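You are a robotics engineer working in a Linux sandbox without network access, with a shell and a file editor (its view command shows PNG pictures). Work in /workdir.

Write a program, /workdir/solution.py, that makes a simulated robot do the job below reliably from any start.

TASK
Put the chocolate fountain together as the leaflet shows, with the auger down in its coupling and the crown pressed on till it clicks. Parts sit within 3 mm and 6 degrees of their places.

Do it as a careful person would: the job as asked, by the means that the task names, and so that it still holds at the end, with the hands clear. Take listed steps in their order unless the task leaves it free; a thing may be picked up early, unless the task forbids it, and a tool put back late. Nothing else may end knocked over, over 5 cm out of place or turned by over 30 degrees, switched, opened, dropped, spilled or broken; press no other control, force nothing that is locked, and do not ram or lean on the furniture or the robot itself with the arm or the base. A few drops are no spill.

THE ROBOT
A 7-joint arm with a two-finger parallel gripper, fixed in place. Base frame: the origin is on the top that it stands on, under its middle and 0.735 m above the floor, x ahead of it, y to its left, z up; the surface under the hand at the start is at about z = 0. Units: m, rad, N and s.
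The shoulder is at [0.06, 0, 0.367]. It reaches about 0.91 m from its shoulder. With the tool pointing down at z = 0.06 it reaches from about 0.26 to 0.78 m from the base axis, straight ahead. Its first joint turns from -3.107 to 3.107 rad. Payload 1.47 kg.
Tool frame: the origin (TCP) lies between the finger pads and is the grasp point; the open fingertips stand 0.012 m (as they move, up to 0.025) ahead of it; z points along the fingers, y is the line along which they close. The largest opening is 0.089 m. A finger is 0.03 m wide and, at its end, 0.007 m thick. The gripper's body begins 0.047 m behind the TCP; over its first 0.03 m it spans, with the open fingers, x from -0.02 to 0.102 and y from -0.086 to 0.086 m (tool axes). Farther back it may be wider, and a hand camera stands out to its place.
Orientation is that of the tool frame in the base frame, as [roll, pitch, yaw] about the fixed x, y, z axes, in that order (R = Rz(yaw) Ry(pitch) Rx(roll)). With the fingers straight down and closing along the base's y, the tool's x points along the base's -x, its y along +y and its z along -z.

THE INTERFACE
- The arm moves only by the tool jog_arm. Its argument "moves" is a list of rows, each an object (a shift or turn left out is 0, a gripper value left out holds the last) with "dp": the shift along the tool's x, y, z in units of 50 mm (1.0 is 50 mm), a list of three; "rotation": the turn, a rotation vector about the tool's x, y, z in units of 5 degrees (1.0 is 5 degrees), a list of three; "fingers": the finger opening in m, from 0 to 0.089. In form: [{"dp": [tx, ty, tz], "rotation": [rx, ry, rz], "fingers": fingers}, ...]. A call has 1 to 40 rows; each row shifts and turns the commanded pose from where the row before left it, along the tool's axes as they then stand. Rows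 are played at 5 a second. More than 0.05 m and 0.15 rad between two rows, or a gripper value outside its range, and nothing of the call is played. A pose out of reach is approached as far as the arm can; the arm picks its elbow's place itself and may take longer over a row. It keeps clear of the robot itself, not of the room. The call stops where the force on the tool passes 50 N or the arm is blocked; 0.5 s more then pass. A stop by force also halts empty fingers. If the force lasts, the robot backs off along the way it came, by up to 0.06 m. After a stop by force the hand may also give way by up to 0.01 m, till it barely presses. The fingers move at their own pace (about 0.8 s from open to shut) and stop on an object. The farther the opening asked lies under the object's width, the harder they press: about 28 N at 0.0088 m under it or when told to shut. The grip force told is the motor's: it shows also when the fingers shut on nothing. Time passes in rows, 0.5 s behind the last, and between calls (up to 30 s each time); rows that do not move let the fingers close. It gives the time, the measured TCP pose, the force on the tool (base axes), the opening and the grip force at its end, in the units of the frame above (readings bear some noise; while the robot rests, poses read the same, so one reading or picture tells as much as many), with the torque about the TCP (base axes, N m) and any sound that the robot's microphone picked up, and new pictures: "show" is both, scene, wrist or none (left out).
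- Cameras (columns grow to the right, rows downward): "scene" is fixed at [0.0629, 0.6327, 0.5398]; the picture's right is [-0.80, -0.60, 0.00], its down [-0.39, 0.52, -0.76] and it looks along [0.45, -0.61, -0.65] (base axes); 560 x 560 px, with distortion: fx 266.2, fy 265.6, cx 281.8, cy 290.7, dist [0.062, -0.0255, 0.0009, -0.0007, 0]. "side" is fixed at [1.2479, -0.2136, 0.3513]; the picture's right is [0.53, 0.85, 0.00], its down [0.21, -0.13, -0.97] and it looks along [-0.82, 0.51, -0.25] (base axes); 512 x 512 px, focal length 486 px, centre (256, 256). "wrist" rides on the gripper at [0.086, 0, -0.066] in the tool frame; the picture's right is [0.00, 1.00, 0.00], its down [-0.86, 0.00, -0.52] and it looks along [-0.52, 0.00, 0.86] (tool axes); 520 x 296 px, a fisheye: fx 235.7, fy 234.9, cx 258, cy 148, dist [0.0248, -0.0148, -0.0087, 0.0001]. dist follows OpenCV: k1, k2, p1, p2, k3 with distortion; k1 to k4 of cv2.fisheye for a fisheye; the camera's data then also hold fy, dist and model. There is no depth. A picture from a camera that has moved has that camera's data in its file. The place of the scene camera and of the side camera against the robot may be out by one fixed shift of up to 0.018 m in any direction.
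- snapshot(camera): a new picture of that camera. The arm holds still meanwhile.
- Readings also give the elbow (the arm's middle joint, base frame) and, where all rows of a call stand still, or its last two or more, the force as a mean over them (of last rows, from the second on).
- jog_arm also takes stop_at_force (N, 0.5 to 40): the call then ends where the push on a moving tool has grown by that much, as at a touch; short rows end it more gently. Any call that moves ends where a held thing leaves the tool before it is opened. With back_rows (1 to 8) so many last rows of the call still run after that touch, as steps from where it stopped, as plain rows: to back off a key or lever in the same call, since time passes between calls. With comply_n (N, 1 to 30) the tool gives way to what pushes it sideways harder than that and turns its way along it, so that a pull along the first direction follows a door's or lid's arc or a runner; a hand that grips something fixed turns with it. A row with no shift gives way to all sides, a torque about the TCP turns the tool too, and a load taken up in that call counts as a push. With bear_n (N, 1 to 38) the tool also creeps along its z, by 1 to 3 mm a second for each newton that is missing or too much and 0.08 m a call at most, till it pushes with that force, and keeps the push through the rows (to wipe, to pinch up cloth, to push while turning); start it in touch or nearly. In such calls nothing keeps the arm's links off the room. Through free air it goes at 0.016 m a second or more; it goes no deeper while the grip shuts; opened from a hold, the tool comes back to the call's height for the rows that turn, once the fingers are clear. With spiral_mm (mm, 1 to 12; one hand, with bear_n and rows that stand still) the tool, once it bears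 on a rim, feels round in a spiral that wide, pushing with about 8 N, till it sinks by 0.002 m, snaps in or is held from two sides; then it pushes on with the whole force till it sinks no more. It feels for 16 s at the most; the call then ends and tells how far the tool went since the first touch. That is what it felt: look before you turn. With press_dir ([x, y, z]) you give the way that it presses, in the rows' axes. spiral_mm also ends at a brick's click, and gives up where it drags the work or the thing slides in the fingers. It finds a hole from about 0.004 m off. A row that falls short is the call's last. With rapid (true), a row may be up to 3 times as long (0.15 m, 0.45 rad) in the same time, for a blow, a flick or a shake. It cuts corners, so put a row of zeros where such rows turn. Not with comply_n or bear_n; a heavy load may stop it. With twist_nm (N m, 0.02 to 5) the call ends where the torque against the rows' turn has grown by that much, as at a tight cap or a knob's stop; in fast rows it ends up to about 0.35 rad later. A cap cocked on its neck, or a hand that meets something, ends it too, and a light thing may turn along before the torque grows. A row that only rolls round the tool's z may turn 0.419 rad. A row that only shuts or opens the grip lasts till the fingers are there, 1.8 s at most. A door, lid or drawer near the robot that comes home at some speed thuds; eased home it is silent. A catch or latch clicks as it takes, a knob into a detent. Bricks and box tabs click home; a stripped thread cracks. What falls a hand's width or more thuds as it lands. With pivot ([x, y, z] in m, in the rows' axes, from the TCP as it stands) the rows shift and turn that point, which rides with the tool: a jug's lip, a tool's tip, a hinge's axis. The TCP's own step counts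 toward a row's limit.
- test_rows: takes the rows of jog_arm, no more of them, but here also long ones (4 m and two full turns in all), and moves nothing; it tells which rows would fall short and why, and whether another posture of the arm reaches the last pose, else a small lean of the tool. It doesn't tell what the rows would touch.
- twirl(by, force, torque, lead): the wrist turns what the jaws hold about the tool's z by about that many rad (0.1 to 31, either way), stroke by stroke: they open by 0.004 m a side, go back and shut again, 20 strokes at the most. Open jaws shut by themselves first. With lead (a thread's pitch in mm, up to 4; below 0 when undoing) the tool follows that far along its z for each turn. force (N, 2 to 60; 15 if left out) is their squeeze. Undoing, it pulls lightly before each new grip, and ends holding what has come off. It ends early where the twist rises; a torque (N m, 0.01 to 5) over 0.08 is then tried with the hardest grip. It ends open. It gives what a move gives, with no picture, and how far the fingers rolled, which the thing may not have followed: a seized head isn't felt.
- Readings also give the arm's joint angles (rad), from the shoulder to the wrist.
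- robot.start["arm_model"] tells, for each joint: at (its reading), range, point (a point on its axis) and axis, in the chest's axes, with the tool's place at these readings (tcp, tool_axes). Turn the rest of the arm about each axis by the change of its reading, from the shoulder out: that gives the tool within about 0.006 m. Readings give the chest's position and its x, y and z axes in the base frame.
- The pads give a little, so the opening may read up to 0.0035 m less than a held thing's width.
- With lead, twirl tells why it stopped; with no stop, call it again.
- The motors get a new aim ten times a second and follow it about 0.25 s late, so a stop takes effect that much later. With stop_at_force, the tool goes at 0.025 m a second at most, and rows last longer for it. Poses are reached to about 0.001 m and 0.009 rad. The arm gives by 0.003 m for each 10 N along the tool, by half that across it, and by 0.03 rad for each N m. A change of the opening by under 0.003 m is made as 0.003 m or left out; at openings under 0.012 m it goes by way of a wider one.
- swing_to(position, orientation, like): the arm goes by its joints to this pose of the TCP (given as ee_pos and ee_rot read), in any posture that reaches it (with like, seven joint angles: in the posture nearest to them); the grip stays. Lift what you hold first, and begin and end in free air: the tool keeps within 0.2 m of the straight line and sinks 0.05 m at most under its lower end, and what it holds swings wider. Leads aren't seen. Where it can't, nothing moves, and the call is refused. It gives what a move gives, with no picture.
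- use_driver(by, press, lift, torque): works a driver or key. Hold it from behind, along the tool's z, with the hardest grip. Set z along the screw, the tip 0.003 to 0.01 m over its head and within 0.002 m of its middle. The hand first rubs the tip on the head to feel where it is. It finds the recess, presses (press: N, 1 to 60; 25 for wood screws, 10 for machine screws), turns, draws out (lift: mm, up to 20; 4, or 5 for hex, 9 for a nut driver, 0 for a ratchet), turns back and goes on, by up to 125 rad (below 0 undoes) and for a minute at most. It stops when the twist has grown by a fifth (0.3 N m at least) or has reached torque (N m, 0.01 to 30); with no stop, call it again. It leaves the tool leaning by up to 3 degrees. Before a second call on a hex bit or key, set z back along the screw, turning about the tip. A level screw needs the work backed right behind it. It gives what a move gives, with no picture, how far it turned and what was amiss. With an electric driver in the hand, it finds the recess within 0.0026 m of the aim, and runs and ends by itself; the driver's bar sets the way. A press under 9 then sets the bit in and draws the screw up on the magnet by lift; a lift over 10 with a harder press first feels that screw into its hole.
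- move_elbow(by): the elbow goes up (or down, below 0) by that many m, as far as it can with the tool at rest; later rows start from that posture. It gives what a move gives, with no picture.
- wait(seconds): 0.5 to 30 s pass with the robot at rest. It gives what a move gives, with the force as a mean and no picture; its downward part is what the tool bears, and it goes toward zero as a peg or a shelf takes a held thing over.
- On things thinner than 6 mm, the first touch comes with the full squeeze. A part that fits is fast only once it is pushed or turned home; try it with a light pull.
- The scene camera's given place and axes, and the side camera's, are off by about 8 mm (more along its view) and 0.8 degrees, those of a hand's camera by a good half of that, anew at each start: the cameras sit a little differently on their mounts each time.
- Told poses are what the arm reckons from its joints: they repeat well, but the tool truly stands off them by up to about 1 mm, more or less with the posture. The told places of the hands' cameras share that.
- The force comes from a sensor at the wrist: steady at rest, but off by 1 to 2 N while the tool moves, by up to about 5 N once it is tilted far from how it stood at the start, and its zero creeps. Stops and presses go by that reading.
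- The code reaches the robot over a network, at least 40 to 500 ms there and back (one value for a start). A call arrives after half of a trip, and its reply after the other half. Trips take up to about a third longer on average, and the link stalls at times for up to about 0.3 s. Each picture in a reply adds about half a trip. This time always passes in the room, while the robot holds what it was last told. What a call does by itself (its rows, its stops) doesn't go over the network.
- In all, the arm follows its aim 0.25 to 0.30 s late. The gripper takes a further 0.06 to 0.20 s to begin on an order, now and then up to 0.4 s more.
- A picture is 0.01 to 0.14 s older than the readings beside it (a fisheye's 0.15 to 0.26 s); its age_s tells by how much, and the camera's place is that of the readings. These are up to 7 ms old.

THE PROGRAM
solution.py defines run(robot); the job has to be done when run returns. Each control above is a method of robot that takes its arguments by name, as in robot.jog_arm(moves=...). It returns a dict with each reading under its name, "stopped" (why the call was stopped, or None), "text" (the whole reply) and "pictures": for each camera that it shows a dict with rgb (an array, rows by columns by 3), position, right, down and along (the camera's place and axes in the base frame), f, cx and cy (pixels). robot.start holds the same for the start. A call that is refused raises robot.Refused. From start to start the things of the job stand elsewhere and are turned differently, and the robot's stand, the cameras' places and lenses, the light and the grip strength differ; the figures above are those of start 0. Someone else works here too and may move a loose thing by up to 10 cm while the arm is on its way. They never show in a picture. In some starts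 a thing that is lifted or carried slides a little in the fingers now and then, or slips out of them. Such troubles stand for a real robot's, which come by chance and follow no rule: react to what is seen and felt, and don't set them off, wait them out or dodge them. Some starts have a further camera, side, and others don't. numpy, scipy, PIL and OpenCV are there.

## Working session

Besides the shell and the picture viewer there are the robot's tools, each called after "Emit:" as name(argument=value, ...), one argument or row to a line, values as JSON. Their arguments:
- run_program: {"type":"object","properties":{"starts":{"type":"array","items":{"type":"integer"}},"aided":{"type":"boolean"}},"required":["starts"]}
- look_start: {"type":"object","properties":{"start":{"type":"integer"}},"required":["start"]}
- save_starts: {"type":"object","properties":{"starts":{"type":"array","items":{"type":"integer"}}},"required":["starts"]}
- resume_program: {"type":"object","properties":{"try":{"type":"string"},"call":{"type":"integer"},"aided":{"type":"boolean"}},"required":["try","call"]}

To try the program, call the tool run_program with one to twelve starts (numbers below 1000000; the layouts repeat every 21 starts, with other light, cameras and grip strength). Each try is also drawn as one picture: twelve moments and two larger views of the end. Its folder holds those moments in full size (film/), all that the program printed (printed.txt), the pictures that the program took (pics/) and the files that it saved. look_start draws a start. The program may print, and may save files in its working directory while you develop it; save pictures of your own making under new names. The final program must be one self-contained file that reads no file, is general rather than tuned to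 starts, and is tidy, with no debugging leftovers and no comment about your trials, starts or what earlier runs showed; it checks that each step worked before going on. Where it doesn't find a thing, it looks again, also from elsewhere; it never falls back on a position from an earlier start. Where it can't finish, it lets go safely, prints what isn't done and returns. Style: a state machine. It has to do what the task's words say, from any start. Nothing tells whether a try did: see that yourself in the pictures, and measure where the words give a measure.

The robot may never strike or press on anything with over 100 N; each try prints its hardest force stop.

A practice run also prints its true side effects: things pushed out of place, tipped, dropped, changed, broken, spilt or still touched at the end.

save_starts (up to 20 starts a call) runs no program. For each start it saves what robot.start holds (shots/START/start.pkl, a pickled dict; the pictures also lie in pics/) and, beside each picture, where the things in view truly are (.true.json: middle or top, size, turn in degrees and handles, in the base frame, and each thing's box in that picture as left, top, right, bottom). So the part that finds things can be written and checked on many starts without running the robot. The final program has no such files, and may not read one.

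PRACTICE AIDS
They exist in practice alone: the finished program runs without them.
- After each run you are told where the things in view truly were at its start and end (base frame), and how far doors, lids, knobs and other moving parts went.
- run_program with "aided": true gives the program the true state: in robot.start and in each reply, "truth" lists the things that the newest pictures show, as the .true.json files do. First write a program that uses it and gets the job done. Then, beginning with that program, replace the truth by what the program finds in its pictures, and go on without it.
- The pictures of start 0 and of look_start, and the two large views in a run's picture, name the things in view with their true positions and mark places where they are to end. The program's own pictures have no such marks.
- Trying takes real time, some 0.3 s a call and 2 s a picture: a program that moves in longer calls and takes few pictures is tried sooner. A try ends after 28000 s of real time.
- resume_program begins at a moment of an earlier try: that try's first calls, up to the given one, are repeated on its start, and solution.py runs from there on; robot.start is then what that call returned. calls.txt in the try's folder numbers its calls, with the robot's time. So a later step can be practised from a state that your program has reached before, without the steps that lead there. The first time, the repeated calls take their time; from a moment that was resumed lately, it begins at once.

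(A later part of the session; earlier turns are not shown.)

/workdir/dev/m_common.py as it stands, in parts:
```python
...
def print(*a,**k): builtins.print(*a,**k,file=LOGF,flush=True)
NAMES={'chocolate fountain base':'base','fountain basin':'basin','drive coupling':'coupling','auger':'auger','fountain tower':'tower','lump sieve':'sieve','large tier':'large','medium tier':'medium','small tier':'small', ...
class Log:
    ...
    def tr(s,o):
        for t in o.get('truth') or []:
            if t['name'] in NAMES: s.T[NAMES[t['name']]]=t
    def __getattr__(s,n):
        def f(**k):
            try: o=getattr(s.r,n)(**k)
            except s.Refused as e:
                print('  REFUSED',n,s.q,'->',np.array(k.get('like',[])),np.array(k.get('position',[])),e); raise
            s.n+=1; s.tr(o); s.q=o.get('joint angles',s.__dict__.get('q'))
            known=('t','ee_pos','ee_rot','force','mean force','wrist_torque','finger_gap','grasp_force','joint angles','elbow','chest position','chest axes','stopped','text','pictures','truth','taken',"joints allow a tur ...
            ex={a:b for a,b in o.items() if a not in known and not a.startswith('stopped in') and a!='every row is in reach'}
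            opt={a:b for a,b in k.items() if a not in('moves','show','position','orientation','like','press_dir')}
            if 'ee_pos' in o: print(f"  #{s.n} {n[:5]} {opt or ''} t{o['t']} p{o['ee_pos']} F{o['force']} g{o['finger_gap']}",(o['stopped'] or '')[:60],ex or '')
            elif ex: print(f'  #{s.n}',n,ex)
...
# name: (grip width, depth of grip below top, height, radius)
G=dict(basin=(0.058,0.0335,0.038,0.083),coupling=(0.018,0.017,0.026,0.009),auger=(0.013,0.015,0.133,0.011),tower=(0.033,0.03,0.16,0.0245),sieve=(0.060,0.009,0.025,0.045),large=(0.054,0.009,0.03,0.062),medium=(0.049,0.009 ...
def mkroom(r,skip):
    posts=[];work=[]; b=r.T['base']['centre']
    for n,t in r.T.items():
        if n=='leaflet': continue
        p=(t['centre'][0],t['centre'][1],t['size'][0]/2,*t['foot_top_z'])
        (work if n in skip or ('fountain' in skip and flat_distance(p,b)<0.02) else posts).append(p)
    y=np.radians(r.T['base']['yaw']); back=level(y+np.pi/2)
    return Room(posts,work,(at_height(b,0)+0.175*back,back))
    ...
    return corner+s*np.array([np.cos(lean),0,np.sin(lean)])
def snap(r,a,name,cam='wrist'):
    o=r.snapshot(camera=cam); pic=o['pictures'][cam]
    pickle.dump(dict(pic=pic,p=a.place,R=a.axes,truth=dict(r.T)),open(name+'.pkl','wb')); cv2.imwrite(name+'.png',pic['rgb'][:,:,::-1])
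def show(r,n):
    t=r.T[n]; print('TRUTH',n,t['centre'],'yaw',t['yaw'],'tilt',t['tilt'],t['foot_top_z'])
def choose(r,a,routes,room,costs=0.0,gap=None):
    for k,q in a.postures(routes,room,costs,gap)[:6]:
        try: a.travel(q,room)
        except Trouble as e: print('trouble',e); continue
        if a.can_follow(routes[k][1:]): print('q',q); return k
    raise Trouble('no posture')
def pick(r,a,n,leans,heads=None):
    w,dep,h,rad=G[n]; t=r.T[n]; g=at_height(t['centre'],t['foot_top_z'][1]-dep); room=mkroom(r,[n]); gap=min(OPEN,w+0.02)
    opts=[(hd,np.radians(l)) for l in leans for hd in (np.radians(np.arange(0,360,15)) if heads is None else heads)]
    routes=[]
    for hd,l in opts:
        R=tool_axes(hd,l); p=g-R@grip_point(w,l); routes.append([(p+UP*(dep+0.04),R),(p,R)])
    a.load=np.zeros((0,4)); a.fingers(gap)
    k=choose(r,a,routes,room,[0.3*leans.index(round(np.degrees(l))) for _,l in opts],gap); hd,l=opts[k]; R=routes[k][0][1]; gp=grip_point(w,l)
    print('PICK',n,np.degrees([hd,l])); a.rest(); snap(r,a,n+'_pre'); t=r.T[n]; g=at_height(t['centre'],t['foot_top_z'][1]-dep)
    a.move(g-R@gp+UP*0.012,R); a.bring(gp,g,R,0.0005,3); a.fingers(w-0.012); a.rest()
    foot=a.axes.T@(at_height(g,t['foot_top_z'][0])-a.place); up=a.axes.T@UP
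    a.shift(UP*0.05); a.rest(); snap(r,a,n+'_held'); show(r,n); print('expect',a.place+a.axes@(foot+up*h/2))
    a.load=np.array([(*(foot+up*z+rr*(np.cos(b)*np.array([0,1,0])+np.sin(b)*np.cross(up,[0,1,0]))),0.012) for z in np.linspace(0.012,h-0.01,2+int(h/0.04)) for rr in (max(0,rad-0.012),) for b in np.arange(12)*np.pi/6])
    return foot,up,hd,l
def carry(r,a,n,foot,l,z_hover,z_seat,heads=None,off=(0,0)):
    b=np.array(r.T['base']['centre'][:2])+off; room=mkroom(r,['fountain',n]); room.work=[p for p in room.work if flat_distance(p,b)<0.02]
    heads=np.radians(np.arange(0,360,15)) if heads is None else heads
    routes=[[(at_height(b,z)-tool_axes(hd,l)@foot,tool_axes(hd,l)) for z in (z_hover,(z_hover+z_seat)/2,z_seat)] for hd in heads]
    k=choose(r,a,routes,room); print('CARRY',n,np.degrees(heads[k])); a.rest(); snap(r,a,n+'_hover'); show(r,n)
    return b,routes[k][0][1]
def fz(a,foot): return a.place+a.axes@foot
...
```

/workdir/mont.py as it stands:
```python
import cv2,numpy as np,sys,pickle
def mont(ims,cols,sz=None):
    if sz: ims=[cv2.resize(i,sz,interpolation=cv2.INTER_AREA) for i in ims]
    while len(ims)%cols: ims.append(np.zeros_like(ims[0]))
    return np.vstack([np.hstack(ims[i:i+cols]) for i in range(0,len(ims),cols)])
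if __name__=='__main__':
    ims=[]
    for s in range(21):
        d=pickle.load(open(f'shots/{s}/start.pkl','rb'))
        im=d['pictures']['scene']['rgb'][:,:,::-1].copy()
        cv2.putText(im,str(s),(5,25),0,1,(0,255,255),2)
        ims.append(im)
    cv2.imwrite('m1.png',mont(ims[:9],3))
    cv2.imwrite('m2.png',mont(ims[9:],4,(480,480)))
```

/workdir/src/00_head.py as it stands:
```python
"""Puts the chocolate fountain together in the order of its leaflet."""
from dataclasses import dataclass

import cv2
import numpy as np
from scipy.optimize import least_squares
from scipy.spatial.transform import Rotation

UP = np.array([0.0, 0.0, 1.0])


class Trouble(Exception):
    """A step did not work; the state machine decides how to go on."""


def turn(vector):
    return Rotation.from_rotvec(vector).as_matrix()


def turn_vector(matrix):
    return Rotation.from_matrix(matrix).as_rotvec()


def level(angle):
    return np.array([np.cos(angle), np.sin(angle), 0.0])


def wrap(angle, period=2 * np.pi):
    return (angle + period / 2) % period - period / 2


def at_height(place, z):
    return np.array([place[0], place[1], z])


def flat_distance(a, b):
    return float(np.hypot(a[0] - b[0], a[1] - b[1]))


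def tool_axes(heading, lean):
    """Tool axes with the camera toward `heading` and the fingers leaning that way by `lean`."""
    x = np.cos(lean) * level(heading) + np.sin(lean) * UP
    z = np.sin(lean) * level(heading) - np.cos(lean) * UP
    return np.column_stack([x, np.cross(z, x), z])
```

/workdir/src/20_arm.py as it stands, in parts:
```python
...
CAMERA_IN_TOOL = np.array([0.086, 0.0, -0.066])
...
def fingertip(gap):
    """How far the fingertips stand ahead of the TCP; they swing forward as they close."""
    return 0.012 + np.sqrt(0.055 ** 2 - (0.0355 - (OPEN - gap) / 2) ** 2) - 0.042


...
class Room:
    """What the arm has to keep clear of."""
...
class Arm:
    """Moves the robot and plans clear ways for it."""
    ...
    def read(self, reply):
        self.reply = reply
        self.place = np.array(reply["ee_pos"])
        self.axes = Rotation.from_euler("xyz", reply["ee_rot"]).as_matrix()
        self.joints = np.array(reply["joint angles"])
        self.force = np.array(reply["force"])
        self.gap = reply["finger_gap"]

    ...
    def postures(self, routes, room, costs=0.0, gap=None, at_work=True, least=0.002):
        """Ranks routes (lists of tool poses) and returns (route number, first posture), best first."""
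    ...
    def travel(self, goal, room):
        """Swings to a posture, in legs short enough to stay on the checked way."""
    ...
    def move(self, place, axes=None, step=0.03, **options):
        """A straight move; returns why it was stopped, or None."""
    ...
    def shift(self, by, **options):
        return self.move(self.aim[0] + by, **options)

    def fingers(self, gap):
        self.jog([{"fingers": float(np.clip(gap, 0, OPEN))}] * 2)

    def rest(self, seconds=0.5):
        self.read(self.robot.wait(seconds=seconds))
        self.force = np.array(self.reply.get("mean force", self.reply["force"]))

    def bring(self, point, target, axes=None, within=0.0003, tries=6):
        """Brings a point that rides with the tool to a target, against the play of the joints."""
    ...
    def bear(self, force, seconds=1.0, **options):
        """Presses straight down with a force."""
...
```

```bash
cd /workdir; d=$(ls -d runs/* | tail -1); echo $d; grep -v "wait\|TRUTH base" $d/log.txt | cut -c1-200
```

```text
runs/010_start0
  #1 jog_a  t120.6 p[0.4585, 0.2617, 0.3225] F[0.2, -0.1, 0.0] g0.0275  
  #4 jog_a  t122.9 p[0.4585, 0.2618, 0.3221] F[0.1, -0.1, -0.1] g0.0528  
  #5 swing  t125.1 p[0.4058, 0.4572, 0.3448] F[0.2, -0.3, -0.1] g0.0528  
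  #6 swing  t127.0 p[0.288, 0.3614, 0.2333] F[0.0, -0.5, -1.0] g0.0528  
q [ 1.0984 -0.1393  0.      2.5933 -0.9065  0.491   1.6095]
PICK tower [15. 30.]
  #10 jog_a  t130.0 p[0.288, 0.3619, 0.1754] F[0.1, -0.6, 0.2] g0.0528  
  #11 jog_a  t131.0 p[0.2885, 0.3617, 0.1638] F[0.4, -0.1, -0.2] g0.0528  
  #12 jog_a  t132.6 p[0.2888, 0.3616, 0.1636] F[0.6, -0.2, -0.2] g0.0328  
  #14 jog_a  t135.0 p[0.288, 0.3611, 0.213] F[0.2, 0.0, -1.2] g0.0328  
TRUTH tower [0.289, 0.362, 0.135] yaw 0.0 tilt 0 [0.054, 0.215]
expect [0.2893 0.3621 0.1338]
  #17 swing  t138.8 p[0.4587, 0.2609, 0.5095] F[0.4, 0.0, -1.3] g0.0328  
  #18 swing  t140.1 p[0.4592, 0.2613, 0.4091] F[0.3, 0.0, -1.8] g0.0328  
q [ 0.7982 -0.1354  0.      2.0497 -0.5595  1.1508  1.5352]
CARRY tower 330.0
TRUTH tower [0.46, 0.26, 0.331] yaw -45.0 tilt 0 [0.25, 0.411]
  #22 jog_a  t142.9 p[0.4586, 0.2609, 0.3977] F[0.3, -0.3, -0.9] g0.0328  
  #23 jog_a  t143.8 p[0.4597, 0.2614, 0.397] F[0.5, -0.2, -1.1] g0.0328  
  #24 jog_a  t144.8 p[0.4588, 0.2609, 0.3981] F[0.1, -0.3, -0.8] g0.0328  
  #25 jog_a  t145.8 p[0.459, 0.2622, 0.3971] F[0.3, -0.4, -1.2] g0.0328  
  #26 jog_a  t146.8 p[0.4589, 0.2608, 0.3982] F[0.3, -0.3, -1.2] g0.0328  
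  #27 jog_a  t147.8 p[0.4588, 0.2611, 0.3978] F[0.4, -0.3, -1.0] g0.0328  
  #28 jog_a  t148.8 p[0.4588, 0.2611, 0.3979] F[0.4, -0.2, -1.1] g0.0328  
foot [0.4596 0.2601 0.2383]
  #29 jog_a {'stop_at_force': 4} t157.6 p[0.4592, 0.261, 0.238] F[0.7, -0.1, 0.0] g0.0328 stopped in row 39: the force on the tool changed by as much  
foot [0.4602 0.2602 0.0784] want 0.078
  #30 jog_a  t159.2 p[0.4591, 0.2611, 0.238] F[0.5, -0.3, 0.1] g0.0484  
  #31 jog_a  t160.3 p[0.4582, 0.2616, 0.2881] F[0.5, -0.5, -0.2] g0.0484  
TRUTH tower [0.46, 0.261, 0.159] yaw -45.0 tilt 0 [0.079, 0.24]
  #34 jog_a  t163.5 p[0.4585, 0.2619, 0.2879] F[0.3, -0.5, -0.1] g0.0803  
  #35 swing  t164.8 p[0.4588, 0.2615, 0.3878] F[0.4, 0.0, -0.1] g0.0803  
  #36 swing  t168.1 p[0.5232, 0.3623, 0.2687] F[0.2, 0.4, -0.3] g0.0803  
  #37 swing  t171.3 p[0.7294, 0.2125, 0.1416] F[0.2, 0.1, -0.1] g0.0803  
  #38 swing  t172.6 p[0.7296, 0.2124, 0.0915] F[0.1, -0.2, 0.0] g0.0803  
q [ 0.2094  0.9125  0.      1.6306  2.1963  0.6352 -2.598 ]
PICK sieve [45. 62.]
  #42 jog_a  t175.6 p[0.73, 0.2129, 0.0551] F[0.2, -0.2, 0.0] g0.0803  
  #43 jog_a  t176.6 p[0.73, 0.213, 0.0438] F[0.0, 0.0, 0.1] g0.0803  
  #44 jog_a  t178.4 p[0.7301, 0.2125, 0.0429] F[0.1, -0.1, 0.0] g0.0563  
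  #46 jog_a  t180.8 p[0.73, 0.2133, 0.0932] F[0.0, 0.0, 0.0] g0.0563  
TRUTH sieve [0.736, 0.219, 0.067] yaw 0.0 tilt 0 [0.054, 0.079]
expect [0.7359 0.2196 0.0667]
  #49 swing  t184.3 p[0.6474, 0.3161, 0.2696] F[0.1, 0.2, 0.2] g0.0563  
  #50 swing  t186.0 p[0.4668, 0.2536, 0.3441] F[0.4, 0.2, 0.2] g0.0563  
  #51 swing  t187.2 p[0.4663, 0.2542, 0.2935] F[0.3, 0.4, 0.3] g0.0563  
q [ 0.1627  0.5118  0.      1.682   0.8107  1.7156 -2.4119]
CARRY sieve 135.0
TRUTH sieve [0.461, 0.259, 0.266] yaw 90.0 tilt 0 [0.253, 0.279]
  #55 jog_a  t190.2 p[0.4669, 0.2537, 0.2693] F[0.4, 0.1, 0.3] g0.0563  
  #56 jog_a  t191.2 p[0.4658, 0.2545, 0.2689] F[0.6, 0.7, 0.4] g0.0563  
  #57 jog_a  t192.2 p[0.4663, 0.2535, 0.2688] F[0.6, 0.5, 0.5] g0.0563  
  #58 jog_a  t193.1 p[0.4672, 0.2543, 0.2686] F[0.7, 0.6, 0.5] g0.0563  
  #59 jog_a  t194.1 p[0.4659, 0.2545, 0.2685] F[0.5, 0.7, 0.3] g0.0563  
  #60 jog_a  t195.1 p[0.4664, 0.2533, 0.2685] F[0.3, 0.4, 0.2] g0.0563  
  #61 jog_a  t196.3 p[0.4671, 0.2544, 0.2694] F[0.4, 0.1, 0.2] g0.0563  
foot [0.4606 0.2603 0.2305]
  #62 jog_a {'stop_at_force': 4} t203.2 p[0.466, 0.2559, 0.1538] F[0.2, 0.7, 0.1] g0.0563 stopped in row 31: the force on the tool changed by as much  
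foot [0.4595 0.2618 0.1149] want 0.078
  #63 jog_a {'bear_n': 8, 'spiral_mm': 3} t222.8 p[0.4649, 0.2554, 0.1187] F[2.3, 1.8, 8.9] g0.0563  {'the tool went since the first touch': [-0.0014, -0.0005, -0.0003]}
foot [0.4585 0.2614 0.0798]
  #64 jog_a  t224.6 p[0.4648, 0.2552, 0.1187] F[0.5, 0.6, 0.0] g0.0744  
  #65 jog_a  t225.6 p[0.4648, 0.2552, 0.1187] F[0.4, 0.5, 0.2] g0.0744  
TRUTH sieve [0.46, 0.26, 0.092] yaw 91.0 tilt 0 [0.079, 0.104]
  #68 jog_a  t228.6 p[0.5011, 0.2175, 0.1436] F[0.4, 0.4, 0.4] g0.0744  
  #69 jog_a  t229.7 p[0.5012, 0.2176, 0.1436] F[0.0, 0.6, 0.1] g0.0744  
  #70 swing  t231.6 p[0.6563, 0.3329, 0.2602] F[0.5, 0.3, -0.8] g0.0744  
  #71 swing  t232.9 p[0.6564, 0.3321, 0.1001] F[0.2, 0.7, -0.5] g0.0744  
q [ 0.2929  1.0759  0.      1.1866  0.9269  1.0838 -2.0844]
PICK large [105.  45.]
  #75 jog_a  t235.8 p[0.657, 0.333, 0.064] F[0.5, 0.3, 0.5] g0.0744  
  #76 jog_a  t236.8 p[0.6571, 0.3323, 0.0518] F[0.2, 0.2, 0.0] g0.0744  
  #77 jog_a  t237.8 p[0.6559, 0.3318, 0.0512] F[0.1, 0.7, 0.1] g0.0744  
  #78 jog_a  t238.8 p[0.6559, 0.3318, 0.0512] F[0.1, 0.3, 0.1] g0.0744  
  #79 jog_a  t240.6 p[0.6566, 0.3325, 0.0504] F[0.0, 0.5, 0.0] g0.0744  
  #80 jog_a  t243.2 p[0.6566, 0.3325, 0.0504] F[0.2, 0.5, 0.4] g0.0513  
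  #82 jog_a  t245.8 p[0.656, 0.3327, 0.1] F[0.5, 0.3, -0.4] g0.0513  
TRUTH large [0.656, 0.338, 0.069] yaw 0.0 tilt 0 [0.054, 0.084]
expect [0.6543 0.3374 0.0688]
  #85 swing  t249.7 p[0.4618, 0.2554, 0.4011] F[0.5, 0.2, -0.7] g0.0513  
  #86 swing  t250.9 p[0.4618, 0.256, 0.301] F[0.3, 0.1, -0.7] g0.0513  
q [ 0.2495  0.0674  0.      2.1771  0.9026  1.1215 -2.0914]
CARRY large 105.00000000000001
TRUTH large [0.46, 0.26, 0.269] yaw 0.0 tilt 0 [0.254, 0.285]
  #90 jog_a  t253.8 p[0.4614, 0.2554, 0.2762] F[0.3, 0.3, -0.6] g0.0513  
  #91 jog_a  t254.8 p[0.4613, 0.2554, 0.2762] F[0.2, 0.3, -0.3] g0.0513  
  #92 jog_a  t255.8 p[0.4622, 0.2561, 0.2769] F[0.5, 0.4, -0.5] g0.0513  
  #93 jog_a  t256.8 p[0.4618, 0.2553, 0.2766] F[0.6, 0.6, -0.4] g0.0513  
foot [0.4601 0.2598 0.2302]
  #94 jog_a {'stop_at_force': 4} t264.9 p[0.4625, 0.2557, 0.1593] F[0.3, 0.5, 0.6] g0.0513 stopped in row 37: the force on the tool changed by as much  
foot [0.4608 0.2602 0.1129] want 0.102
  #95 jog_a {'bear_n': 8, 'spiral_mm': 3} t282.2 p[0.4588, 0.2544, 0.1593] F[4.7, -0.8, 8.1] g0.0513  {'the tool went since the first touch': [-0.0034, -0.0014, -0.0002]}
foot [0.4576 0.2589 0.1129]
  #96 jog_a  t284.1 p[0.4588, 0.2543, 0.1593] F[0.6, 0.1, 0.0] g0.0689  
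  #97 jog_a  t285.1 p[0.4588, 0.2543, 0.1593] F[0.5, 0.3, 0.1] g0.0689  
TRUTH large [0.458, 0.259, 0.127] yaw 2.0 tilt 1 [0.111, 0.143]
  #100 jog_a  t288.0 p[0.4661, 0.2154, 0.1973] F[0.4, 0.7, -0.4] g0.0689  
  #101 jog_a  t289.2 p[0.466, 0.2158, 0.1969] F[0.3, 0.6, -0.5] g0.0689  
  #102 swing  t290.8 p[0.4674, 0.2149, 0.3572] F[0.4, 0.3, -0.2] g0.0689  
  #103 swing  t293.2 p[0.8009, 0.3434, 0.1008] F[0.5, 0.0, 0.1] g0.0689  
q [ 0.437   1.253   0.      0.9817  1.023   0.2868 -1.2558]
PICK medium [45. 45.]
  #107 jog_a  t296.2 p[0.8015, 0.343, 0.0644] F[0.5, 0.3, 0.4] g0.0689  
  #108 jog_a  t297.3 p[0.8005, 0.3424, 0.0512] F[0.7, -0.2, 0.0] g0.0689  
  #109 jog_a  t298.3 p[0.8013, 0.3432, 0.0515] F[0.4, -0.1, -0.1] g0.0689  
  #110 jog_a  t300.1 p[0.8014, 0.3431, 0.0517] F[0.1, -0.3, 0.4] g0.0464  
  #112 jog_a  t302.5 p[0.8017, 0.3429, 0.1019] F[0.5, 0.2, -0.8] g0.0464  
TRUTH medium [0.805, 0.347, 0.069] yaw 0.0 tilt 0 [0.054, 0.084]
expect [0.8056 0.3471 0.0692]
  #115 swing  t306.1 p[0.6744, 0.3304, 0.2985] F[0.6, 0.4, -0.4] g0.0464  
  #116 swing  t307.9 p[0.457, 0.2555, 0.353] F[0.1, 0.2, -0.2] g0.0464  
  #117 swing  t309.2 p[0.4575, 0.2558, 0.3026] F[0.6, 0.2, -0.3] g0.0464  
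q [ 0.5369 -0.2191  0.      2.5529  1.3307  0.3636 -1.6916]
CARRY medium 59.99999999999999
TRUTH medium [0.46, 0.26, 0.269] yaw 15.0 tilt 0 [0.254, 0.284]
  #121 jog_a  t312.2 p[0.4576, 0.2551, 0.2776] F[0.6, 0.5, -0.3] g0.0464  
  #122 jog_a  t313.2 p[0.4574, 0.2553, 0.2776] F[0.8, 0.4, -0.4] g0.0464  
foot [0.46   0.2598 0.2299]
  #123 jog_a {'stop_at_force': 4} t319.8 p[0.4573, 0.2557, 0.1976] F[0.7, 0.5, 0.2] g0.0464 stopped in row 29: the force on the tool changed by as much  
foot [0.4599 0.2602 0.1499] want 0.14
  #124 jog_a {'bear_n': 8, 'spiral_mm': 3} t337.2 p[0.4573, 0.2549, 0.1966] F[1.9, 1.9, 7.1] g0.0464  {'the tool went since the first touch': [-0.0005, -0.0012, -0.0009]}
foot [0.46   0.2599 0.1489]
  #125 jog_a  t339.2 p[0.4572, 0.2549, 0.1965] F[0.6, 0.2, 0.1] g0.0636  
  #126 jog_a  t340.2 p[0.4572, 0.2549, 0.1965] F[0.7, 0.2, 0.0] g0.0636  
TRUTH medium [0.46, 0.259, 0.164] yaw 17.0 tilt 1 [0.147, 0.18]
  #129 jog_a  t343.1 p[0.4336, 0.2158, 0.234] F[0.7, 0.3, 0.0] g0.0636  
  #130 jog_a  t344.3 p[0.4339, 0.2163, 0.234] F[0.7, 0.3, 0.1] g0.0636  
  #131 swing  t345.8 p[0.4347, 0.2156, 0.2837] F[0.8, 0.3, -0.1] g0.0636  
  #132 swing  t347.8 p[0.63, 0.2056, 0.2613] F[0.5, 0.6, -0.2] g0.0636  
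  #133 swing  t349.3 p[0.6297, 0.206, 0.1006] F[0.4, 0.9, -0.2] g0.0636  
q [ 0.1284  0.7946  0.      1.6922  1.0979  0.9072 -2.268 ]
PICK small [90. 45.]
  #137 jog_a  t352.4 p[0.6296, 0.2061, 0.0642] F[0.4, 0.3, 0.0] g0.0636  
  #138 jog_a  t353.4 p[0.6301, 0.2058, 0.0523] F[0.8, 0.2, 0.0] g0.0636  
  #139 jog_a  t355.2 p[0.6299, 0.2058, 0.0523] F[0.7, 0.1, 0.7] g0.0431  
  #141 jog_a  t357.6 p[0.6293, 0.2056, 0.1019] F[1.0, 0.2, -0.5] g0.0431  
TRUTH small [0.631, 0.212, 0.069] yaw 0.0 tilt 0 [0.054, 0.084]
expect [0.6299 0.212  0.0689]
  #144 swing  t361.2 p[0.4639, 0.2562, 0.4039] F[0.7, 0.7, -0.3] g0.0429  
  #145 swing  t362.4 p[0.4644, 0.2559, 0.3038] F[0.6, 1.0, -0.4] g0.0429  
q [ 0.2511  0.3304  0.      1.79    0.6557  1.5085 -2.3155]
CARRY small 135.0
TRUTH small [0.461, 0.259, 0.27] yaw 40.0 tilt 1 [0.255, 0.286]
  #149 jog_a  t365.3 p[0.464, 0.256, 0.2784] F[0.8, 0.5, 0.0] g0.0429  
  #150 jog_a  t366.3 p[0.4639, 0.2559, 0.2785] F[0.9, 0.7, 0.1] g0.0429  
  #151 jog_a  t367.3 p[0.4646, 0.2548, 0.2784] F[0.7, 0.8, -0.2] g0.0429  
  #152 jog_a  t368.3 p[0.4638, 0.2562, 0.2784] F[1.0, 0.8, -0.3] g0.0429  
  #153 jog_a  t369.2 p[0.4639, 0.256, 0.2784] F[1.1, 0.7, -0.2] g0.0429  
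  #154 jog_a  t370.2 p[0.4645, 0.2547, 0.2785] F[0.9, 0.7, -0.3] g0.0429  
  #155 jog_a  t371.2 p[0.4648, 0.2565, 0.2781] F[1.2, 0.5, -0.5] g0.0429  
foot [0.4606 0.2608 0.2298]
  #156 jog_a {'stop_at_force': 4} t375.5 p[0.4645, 0.2561, 0.2342] F[0.3, 0.4, -0.1] g0.0429 stopped in row 18: the force on the tool changed by as much  
foot [0.4603 0.2604 0.1859] want 0.178
  #157 jog_a {'bear_n': 8, 'spiral_mm': 3} t392.9 p[0.4632, 0.2556, 0.2326] F[0.1, 2.4, 7.3] g0.0429  {'the tool went since the first touch': [-0.0014, -0.0009, -0.0006]}
foot [0.4594 0.2602 0.1843]
  #158 jog_a  t394.9 p[0.4631, 0.2557, 0.2325] F[0.5, 0.7, 0.1] g0.0587  
  #159 jog_a  t395.9 p[0.4631, 0.2557, 0.2325] F[0.4, 0.7, -0.2] g0.0587  
TRUTH small [0.461, 0.259, 0.199] yaw 40.0 tilt 1 [0.183, 0.216]
  #162 jog_a  t398.8 p[0.492, 0.2236, 0.2713] F[0.4, 0.3, -0.2] g0.0587  
  #163 jog_a  t400.4 p[0.492, 0.2238, 0.2714] F[0.6, 0.4, -0.2] g0.0757  
  #164 swing  t404.2 p[0.838, 0.2173, 0.0987] F[0.6, 0.2, 0.0] g0.0757  
q [ 0.2727  1.2454  0.      0.9452 -0.0133  0.4274  0.0214]
PICK crown [15. 30.]
  #168 jog_a  t407.3 p[0.8375, 0.2168, 0.0596] F[0.4, 0.2, -0.4] g0.0757  
  #169 jog_a  t408.6 p[0.8381, 0.2165, 0.0486] F[0.5, 0.2, -0.1] g0.0757  
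  #170 jog_a  t409.6 p[0.8379, 0.2165, 0.0484] F[0.6, 0.0, -0.3] g0.0757  
  #171 jog_a  t411.2 p[0.8372, 0.2176, 0.0484] F[0.5, 0.0, -0.3] g0.0539  
  #173 jog_a  t413.6 p[0.8376, 0.2169, 0.0974] F[1.2, 0.3, -0.7] g0.0539  
TRUTH crown [0.838, 0.218, 0.067] yaw 0.0 tilt 0 [0.052, 0.082]
expect [0.8387 0.2167 0.0677]
  #176 swing  t417.2 p[0.6916, 0.2762, 0.2623] F[0.6, -0.1, -0.5] g0.0539  
  #177 swing  t419.1 p[0.4588, 0.2596, 0.3139] F[1.1, 0.5, -0.4] g0.0539  
q [ 0.5235 -0.2066  0.      2.4656  0.5657  0.4854 -0.9755]
CARRY crown 59.99999999999999
TRUTH crown [0.458, 0.26, 0.282] yaw 45.0 tilt 0 [0.268, 0.297]
  #181 jog_a  t422.0 p[0.4585, 0.2596, 0.2869] F[0.4, 0.3, -0.4] g0.0539  
  #182 jog_a  t423.0 p[0.4593, 0.2604, 0.2871] F[0.4, 0.2, -0.2] g0.0539  
  #183 jog_a  t424.0 p[0.4587, 0.2594, 0.2881] F[0.7, 0.1, -0.6] g0.0539  
  #184 jog_a  t425.0 p[0.4593, 0.2603, 0.2879] F[0.8, 0.3, -0.4] g0.0539  
  #185 jog_a  t425.9 p[0.459, 0.2605, 0.2865] F[0.7, 0.1, -0.4] g0.0539  
  #186 jog_a  t426.9 p[0.4591, 0.2589, 0.2876] F[0.6, 0.1, -0.5] g0.0539  
  #187 jog_a  t427.9 p[0.4596, 0.2604, 0.2874] F[0.4, 0.2, -0.6] g0.0539  
foot [0.4606 0.2606 0.243 ]
  #188 jog_a {'stop_at_force': 8} t430.2 p[0.4599, 0.2595, 0.2764] F[1.4, 0.6, 0.7] g0.0539 stopped in row 8: the force on the tool changed by as much a 
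foot [0.4609 0.2597 0.232 ] want 0.225
  #189 jog_a {'bear_n': 8, 'spiral_mm': 3} t447.6 p[0.461, 0.2624, 0.2763] F[-0.3, -0.7, 7.8] g0.0539  {'the tool went since the first touch': [0.0008, 0.0023, 0.0]}
foot [0.4623 0.2626 0.2319]
  #190 jog_a {'bear_n': 10} t449.8 p[0.4614, 0.2622, 0.2762] F[-0.4, -0.6, 9.9] g0.0539  
foot [0.4627 0.2624 0.2318]
  #191 jog_a {'bear_n': 20} t452.0 p[0.463, 0.2629, 0.2752] F[-1.2, -1.0, 19.3] g0.0539  
foot [0.4647 0.2633 0.2308]
  #192 jog_a {'bear_n': 30} t454.2 p[0.4641, 0.2635, 0.2641] F[-2.1, -1.6, 25.0] g0.0539  {'heard': 'snap'}
foot [0.4659 0.264  0.2197]
  #193 jog_a {'bear_n': 38} t456.4 p[0.4629, 0.2638, 0.2258] F[-2.0, 0.1, 22.5] g0.0552  
foot [0.4644 0.2644 0.1814]
  #194 jog_a  t458.8 p[0.4626, 0.2633, 0.226] F[0.7, 0.3, -0.1] g0.0713  
  #195 jog_a  t460.0 p[0.4586, 0.2621, 0.2617] F[0.8, 0.4, 0.0] g0.0713  
TRUTH crown [0.46, 0.259, 0.244] yaw 45.0 tilt 0 [0.229, 0.258]
TRUTH basin [0.46, 0.26, 0.094] yaw 1.0 tilt 0 [0.075, 0.113]
TRUTH coupling [0.46, 0.26, 0.1] yaw 0.0 tilt 0 [0.087, 0.113]
TRUTH auger [0.46, 0.26, 0.168] yaw 2.0 tilt 0 [0.101, 0.234]
TRUTH tower [0.46, 0.259, 0.159] yaw -18.0 tilt 0 [0.079, 0.24]
TRUTH sieve [0.46, 0.259, 0.092] yaw 91.0 tilt 0 [0.079, 0.104]
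TRUTH large [0.46, 0.259, 0.127] yaw 12.0 tilt 0 [0.112, 0.142]
TRUTH medium [0.46, 0.259, 0.164] yaw 16.0 tilt 1 [0.147, 0.18]
TRUTH small [0.46, 0.259, 0.199] yaw 42.0 tilt 0 [0.184, 0.215]
TRUTH crown [0.46, 0.259, 0.244] yaw 45.0 tilt 0 [0.229, 0.258]
```

```bash
cd /workdir; python3 -c "
from mont import *
d='runs/010_start0/'
def L(n):
    i=cv2.imread(d+n+'.png')[66:296,140:380]; i=cv2.resize(i,None,fx=1.3,fy=1.3,interpolation=cv2.INTER_CUBIC); cv2.putText(i,n,(5,25),0,.6,(0,255,255),2); return i
a=mont([L(n+'_'+k) for k in ('pre','hover','done') for n in 'tower sieve large small crown'.split() ],5)
cv2.imwrite('m1.png',a)
f=cv2.imread(d+'film.png'); print(f.shape); h=f.shape[0]; cv2.imwrite('m2.png',f[int(h*0.55):])
"; ls runs/010_start0/film
```

```text
(1000, 1280, 3)
00_0s.png
01_23s.png
02_47s.png
03_64s.png
04_86s.png
05_121s.png
06_158s.png
07_203s.png
08_265s.png
09_313s.png
10_396s.png
11_462s.png
```

View /workdir/m1.png

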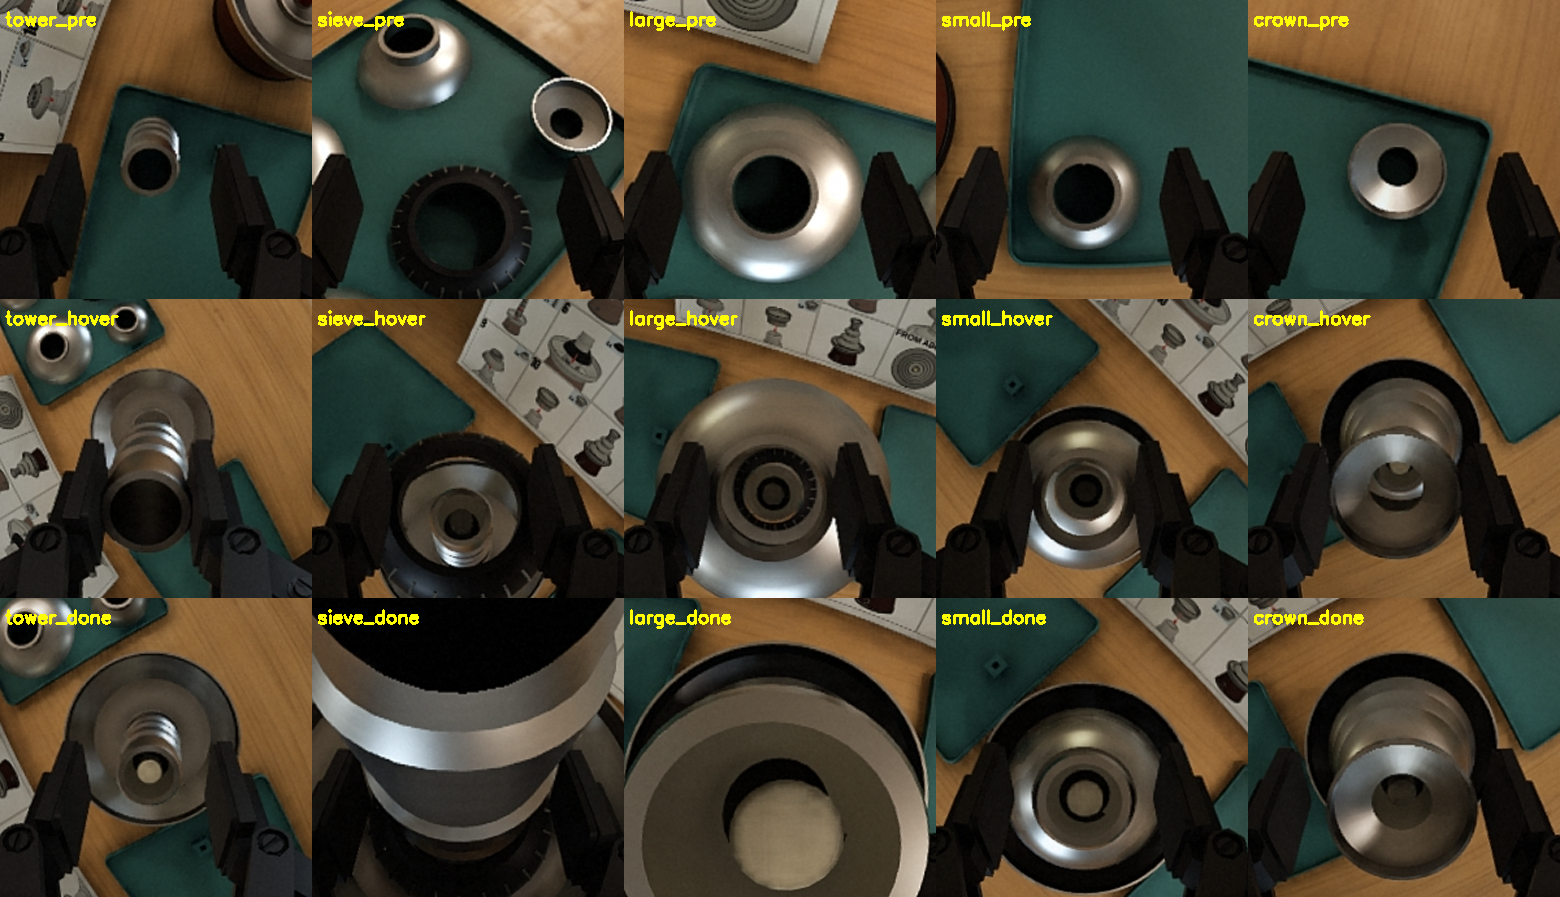

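View /workdir/m2.png

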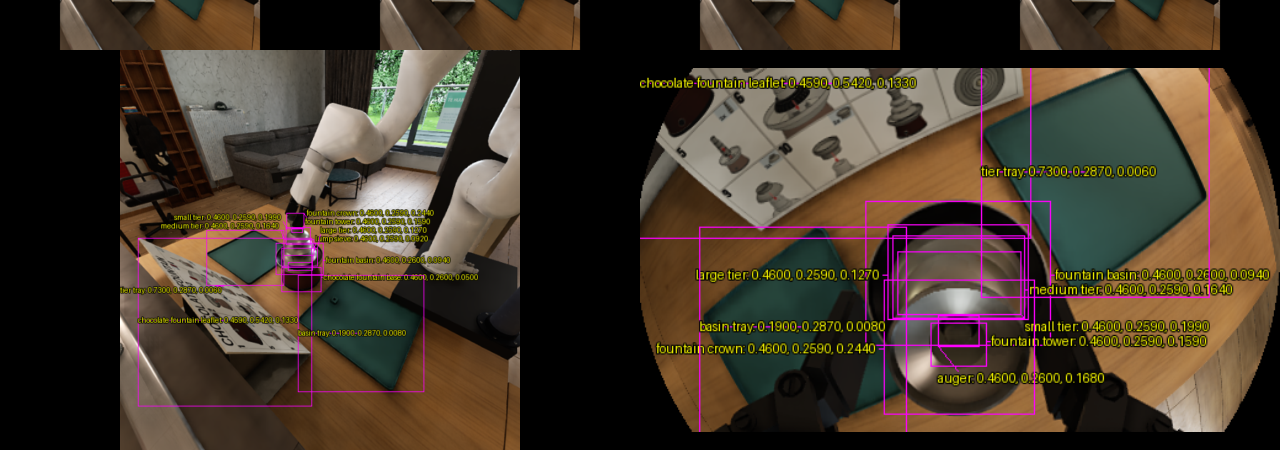

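```bash
cd /workdir; python3 - <<'E'
s=open('dev/m_common.py').read()
s=s.replace("""            if t['name'] in NAMES: s.T[NAMES[t['name']]]=t
""","""            if t['name'] in NAMES:
                n=NAMES[t['name']]; old=s.T.get(n); s.T[n]=t
                if 'ee_pos' not in o: 
                    s.T[n]=t if old is None or n==s.__dict__.get('held') else t
                if n==s.__dict__.get('held'):
                    if 'ee_pos' in o:
                        R=Rotation.from_euler('xyz',o['ee_rot']).as_matrix(); c=R.T@(np.array(t['centre'])-o['ee_pos'])
                        if s.inh is not None and np.linalg.norm(c-s.inh)>0.0028: print('EVENT inhand',n,s.n,o['t'],(c-s.inh)*1000,'tilt',t['tilt'],t['centre'],'gap',o['finger_gap'],o['stopped']); s.inh=c
                        if s.inh is None: s.inh=c
                elif old is not None and np.linalg.norm(np.array(old['centre'])-t['centre'])>0.0035: print('EVENT moved',n,s.n,o.get('t'),old['centre'],t['centre'],old['yaw'],t['yaw'],t['tilt'],'tcp',o.get('ee_pos'))
""")
s=s.replace("a.fingers(w-0.012); a.rest()","a.fingers(w-0.012); r.held=n; r.inh=None; a.rest()\n    if abs(a.gap-w)>0.006: a.fingers(gap); a.shift(UP*0.05); r.held=None; raise Trouble('missed')")
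s=s.replace("a.shift(UP*0.05); a.rest(); snap(r,a,n+'_held')","st=a.shift(UP*0.05); a.rest(); snap(r,a,n+'_held')\n    if abs(a.gap-w)>0.006: raise Trouble('lost at lift '+str(st))\n    pass")
s=s.replace("def snap(r,a,name,cam='wrist'):\n","def snap(r,a,name,cam='wrist'):\n    name=f'{r.n:03d}_{name}'\n")
s=s.replace("dict(pic=pic,p=a.place,R=a.axes,truth=dict(r.T))","dict(pic=pic,p=a.place,R=a.axes,gap=a.gap,truth=dict(r.T))").replace("; cv2.imwrite(name+'.png',pic['rgb'][:,:,::-1])","")
s=s.replace("basin=(0.058,0.0335,0.038,0.083)","basin=(0.059,0.033,0.038,0.083)").replace("sieve=(0.060,","sieve=(0.059,").replace("large=(0.054,","large=(0.053,").replace("medium=(0.049,","medium=(0.048,")
open('dev/m_common.py','w').write(s)
E
cat > dev/m1.py <<'E'
def run(robot):
    r=Log(robot); a=Arm(r); r.q=a.joints; r.held=None
    try: job(r,a)
    except Trouble as e:
        print('EVENT TROUBLE',e); a.rest(2); snap(r,a,'trouble'); snap(r,a,'trouble_scene','scene')
        for n in G: show(r,n)
def look(r,a,name,t,h,heads,room,lean=31):
    routes=[]
    for hd in heads:
        R=tool_axes(hd,np.radians(lean)); routes.append([(at_height(t,h)-R@CAMERA_IN_TOOL,R)])
    for k,q in a.postures(routes,room,at_work=False)[:4]:
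        try: a.travel(q,room); break
        except Trouble as e: print('trouble',e)
    a.rest(); snap(r,a,name)
def job(r,a):
    def lower(foot,b,R,z0,z1,f=4,**k):
        a.bring(foot,at_height(b,z0),R,tries=3)
        a.move(at_height(b,z1-0.003)-R@foot+(a.aim[0]+R@foot-at_height(b,z0))*[1,1,0],R,step=0.003,stop_at_force=f,**k); print('foot',fz(a,foot),'want',z1)
        if fz(a,foot)[2]>z1+0.003:
            a.bear(8,1,spiral_mm=3); print('foot',fz(a,foot))
    def rel(n,up):
        r.held=n; a.fingers(G[n][0]+0.015); a.load=np.zeros((0,4)); r.held=None
        a.shift(up); a.rest(); snap(r,a,n+'_done'); show(r,n)
        if abs(r.T[n]['foot_top_z'][0]-Z[n])>0.003: raise Trouble('not seated '+n)
    def pk(n,ls,heads=None):
        try: return pick(r,a,n,ls,None if heads is None else heads())
        except Trouble as e:
            if str(e)!='missed': raise
            print('EVENT missed',n); snap(r,a,'missed','scene'); return pick(r,a,n,ls,None if heads is None else heads())
    Z=dict(basin=0.075,coupling=0.087,auger=0.101,tower=0.079,sieve=0.079,large=0.112,medium=0.148,small=0.184,crown=0.23)
    a.shift(UP*0.1)
    look(r,a,'survey0',[0.42,-0.05],0.6,[0.],Room([(0.45,0,1.0,-1,0.28)],[]))
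    room=mkroom(r,[]); b=r.T['base']['centre']; y=np.radians(r.T['base']['yaw'])
    look(r,a,'survey1',b,0.48,[y+np.pi/2,y-np.pi/2],room)
    room=mkroom(r,[])
    for s in (-1,1): look(r,a,'survey2',np.array(b)+level(y)*0.24*s,0.34,np.radians(np.arange(0,360,30)),room)
    q=np.arange(4)*np.pi/2
    look(r,a,'base',b,0.22,y+q,room,20)
    foot,up,hd,l=pk('basin',[30,15,0,40])
    b,R=carry(r,a,'basin',foot,l,0.13,0.075); lower(foot,b,R,0.104,0.075); rel('basin',UP*0.05)
    yb=y
    foot,up,hd,l=pk('coupling',[30,15,0,40],lambda:np.radians(r.T['coupling']['yaw'])+q)
    b,R=carry(r,a,'coupling',foot,l,0.135,0.087,yb+q); lower(foot,b,R,0.102,0.087); rel('coupling',UP*0.05)
    foot,up,hd,l=pk('auger',[30,15,0,40],lambda:np.radians(r.T['auger']['yaw'])+q)
    b,R=carry(r,a,'auger',foot,l,0.14,0.1,yb+q); lower(foot,b,R,0.116,0.101); rel('auger',UP*0.05)
    foot,up,hd,l=pk('tower',[30,15,0,40])
    b,R=carry(r,a,'tower',foot,l,0.25,0.078); lower(foot,b,R,0.238,0.079); rel('tower',UP*0.06)
    for n,ls in(('sieve',[63,66]),('large',[45,62]),('medium',[40,30,15]),('small',[35,20,0])):
        foot,up,hd,l=pk(n,ls)
        b,R=carry(r,a,n,foot,l,0.255,Z[n]); lower(foot,b,R,0.23,Z[n]); rel(n,-0.06*a.axes[:,2])
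    foot,up,hd,l=pk('crown',[30,15,0,40,-15,-25])
    b,R=carry(r,a,'crown',foot,l,0.27,0.225); lower(foot,b,R,0.243,0.232); rel('crown',UP*0.05)
    a.fingers(0.047); room=mkroom(r,['fountain']); routes=[[(at_height(b,z+fingertip(0.047)),tool_axes(hd,0)) for z in (0.29,0.255)] for hd in np.radians(np.arange(0,360,30))]
    k=choose(r,a,routes,room); a.rest(); snap(r,a,'press'); a.bring(np.array([0,0,fingertip(0.047)]),at_height(r.T['crown']['centre'],0.266),tries=2); a.shift(-UP*0.012,step=0.002,stop_at_force=3)
    for f in (10,18,26,32,38):
        a.bear(f,1.2)
        if 'heard' in a.reply: break
    print('EVENT press',f,a.reply.get('heard')); a.shift(UP*0.05); a.rest(); snap(r,a,'end')
    for n in G: show(r,n)
    print('EVENT finished')
E
cat src/00_head.py src/20_arm.py dev/m_common.py dev/m1.py > solution.py
```

```text
(no output)
```

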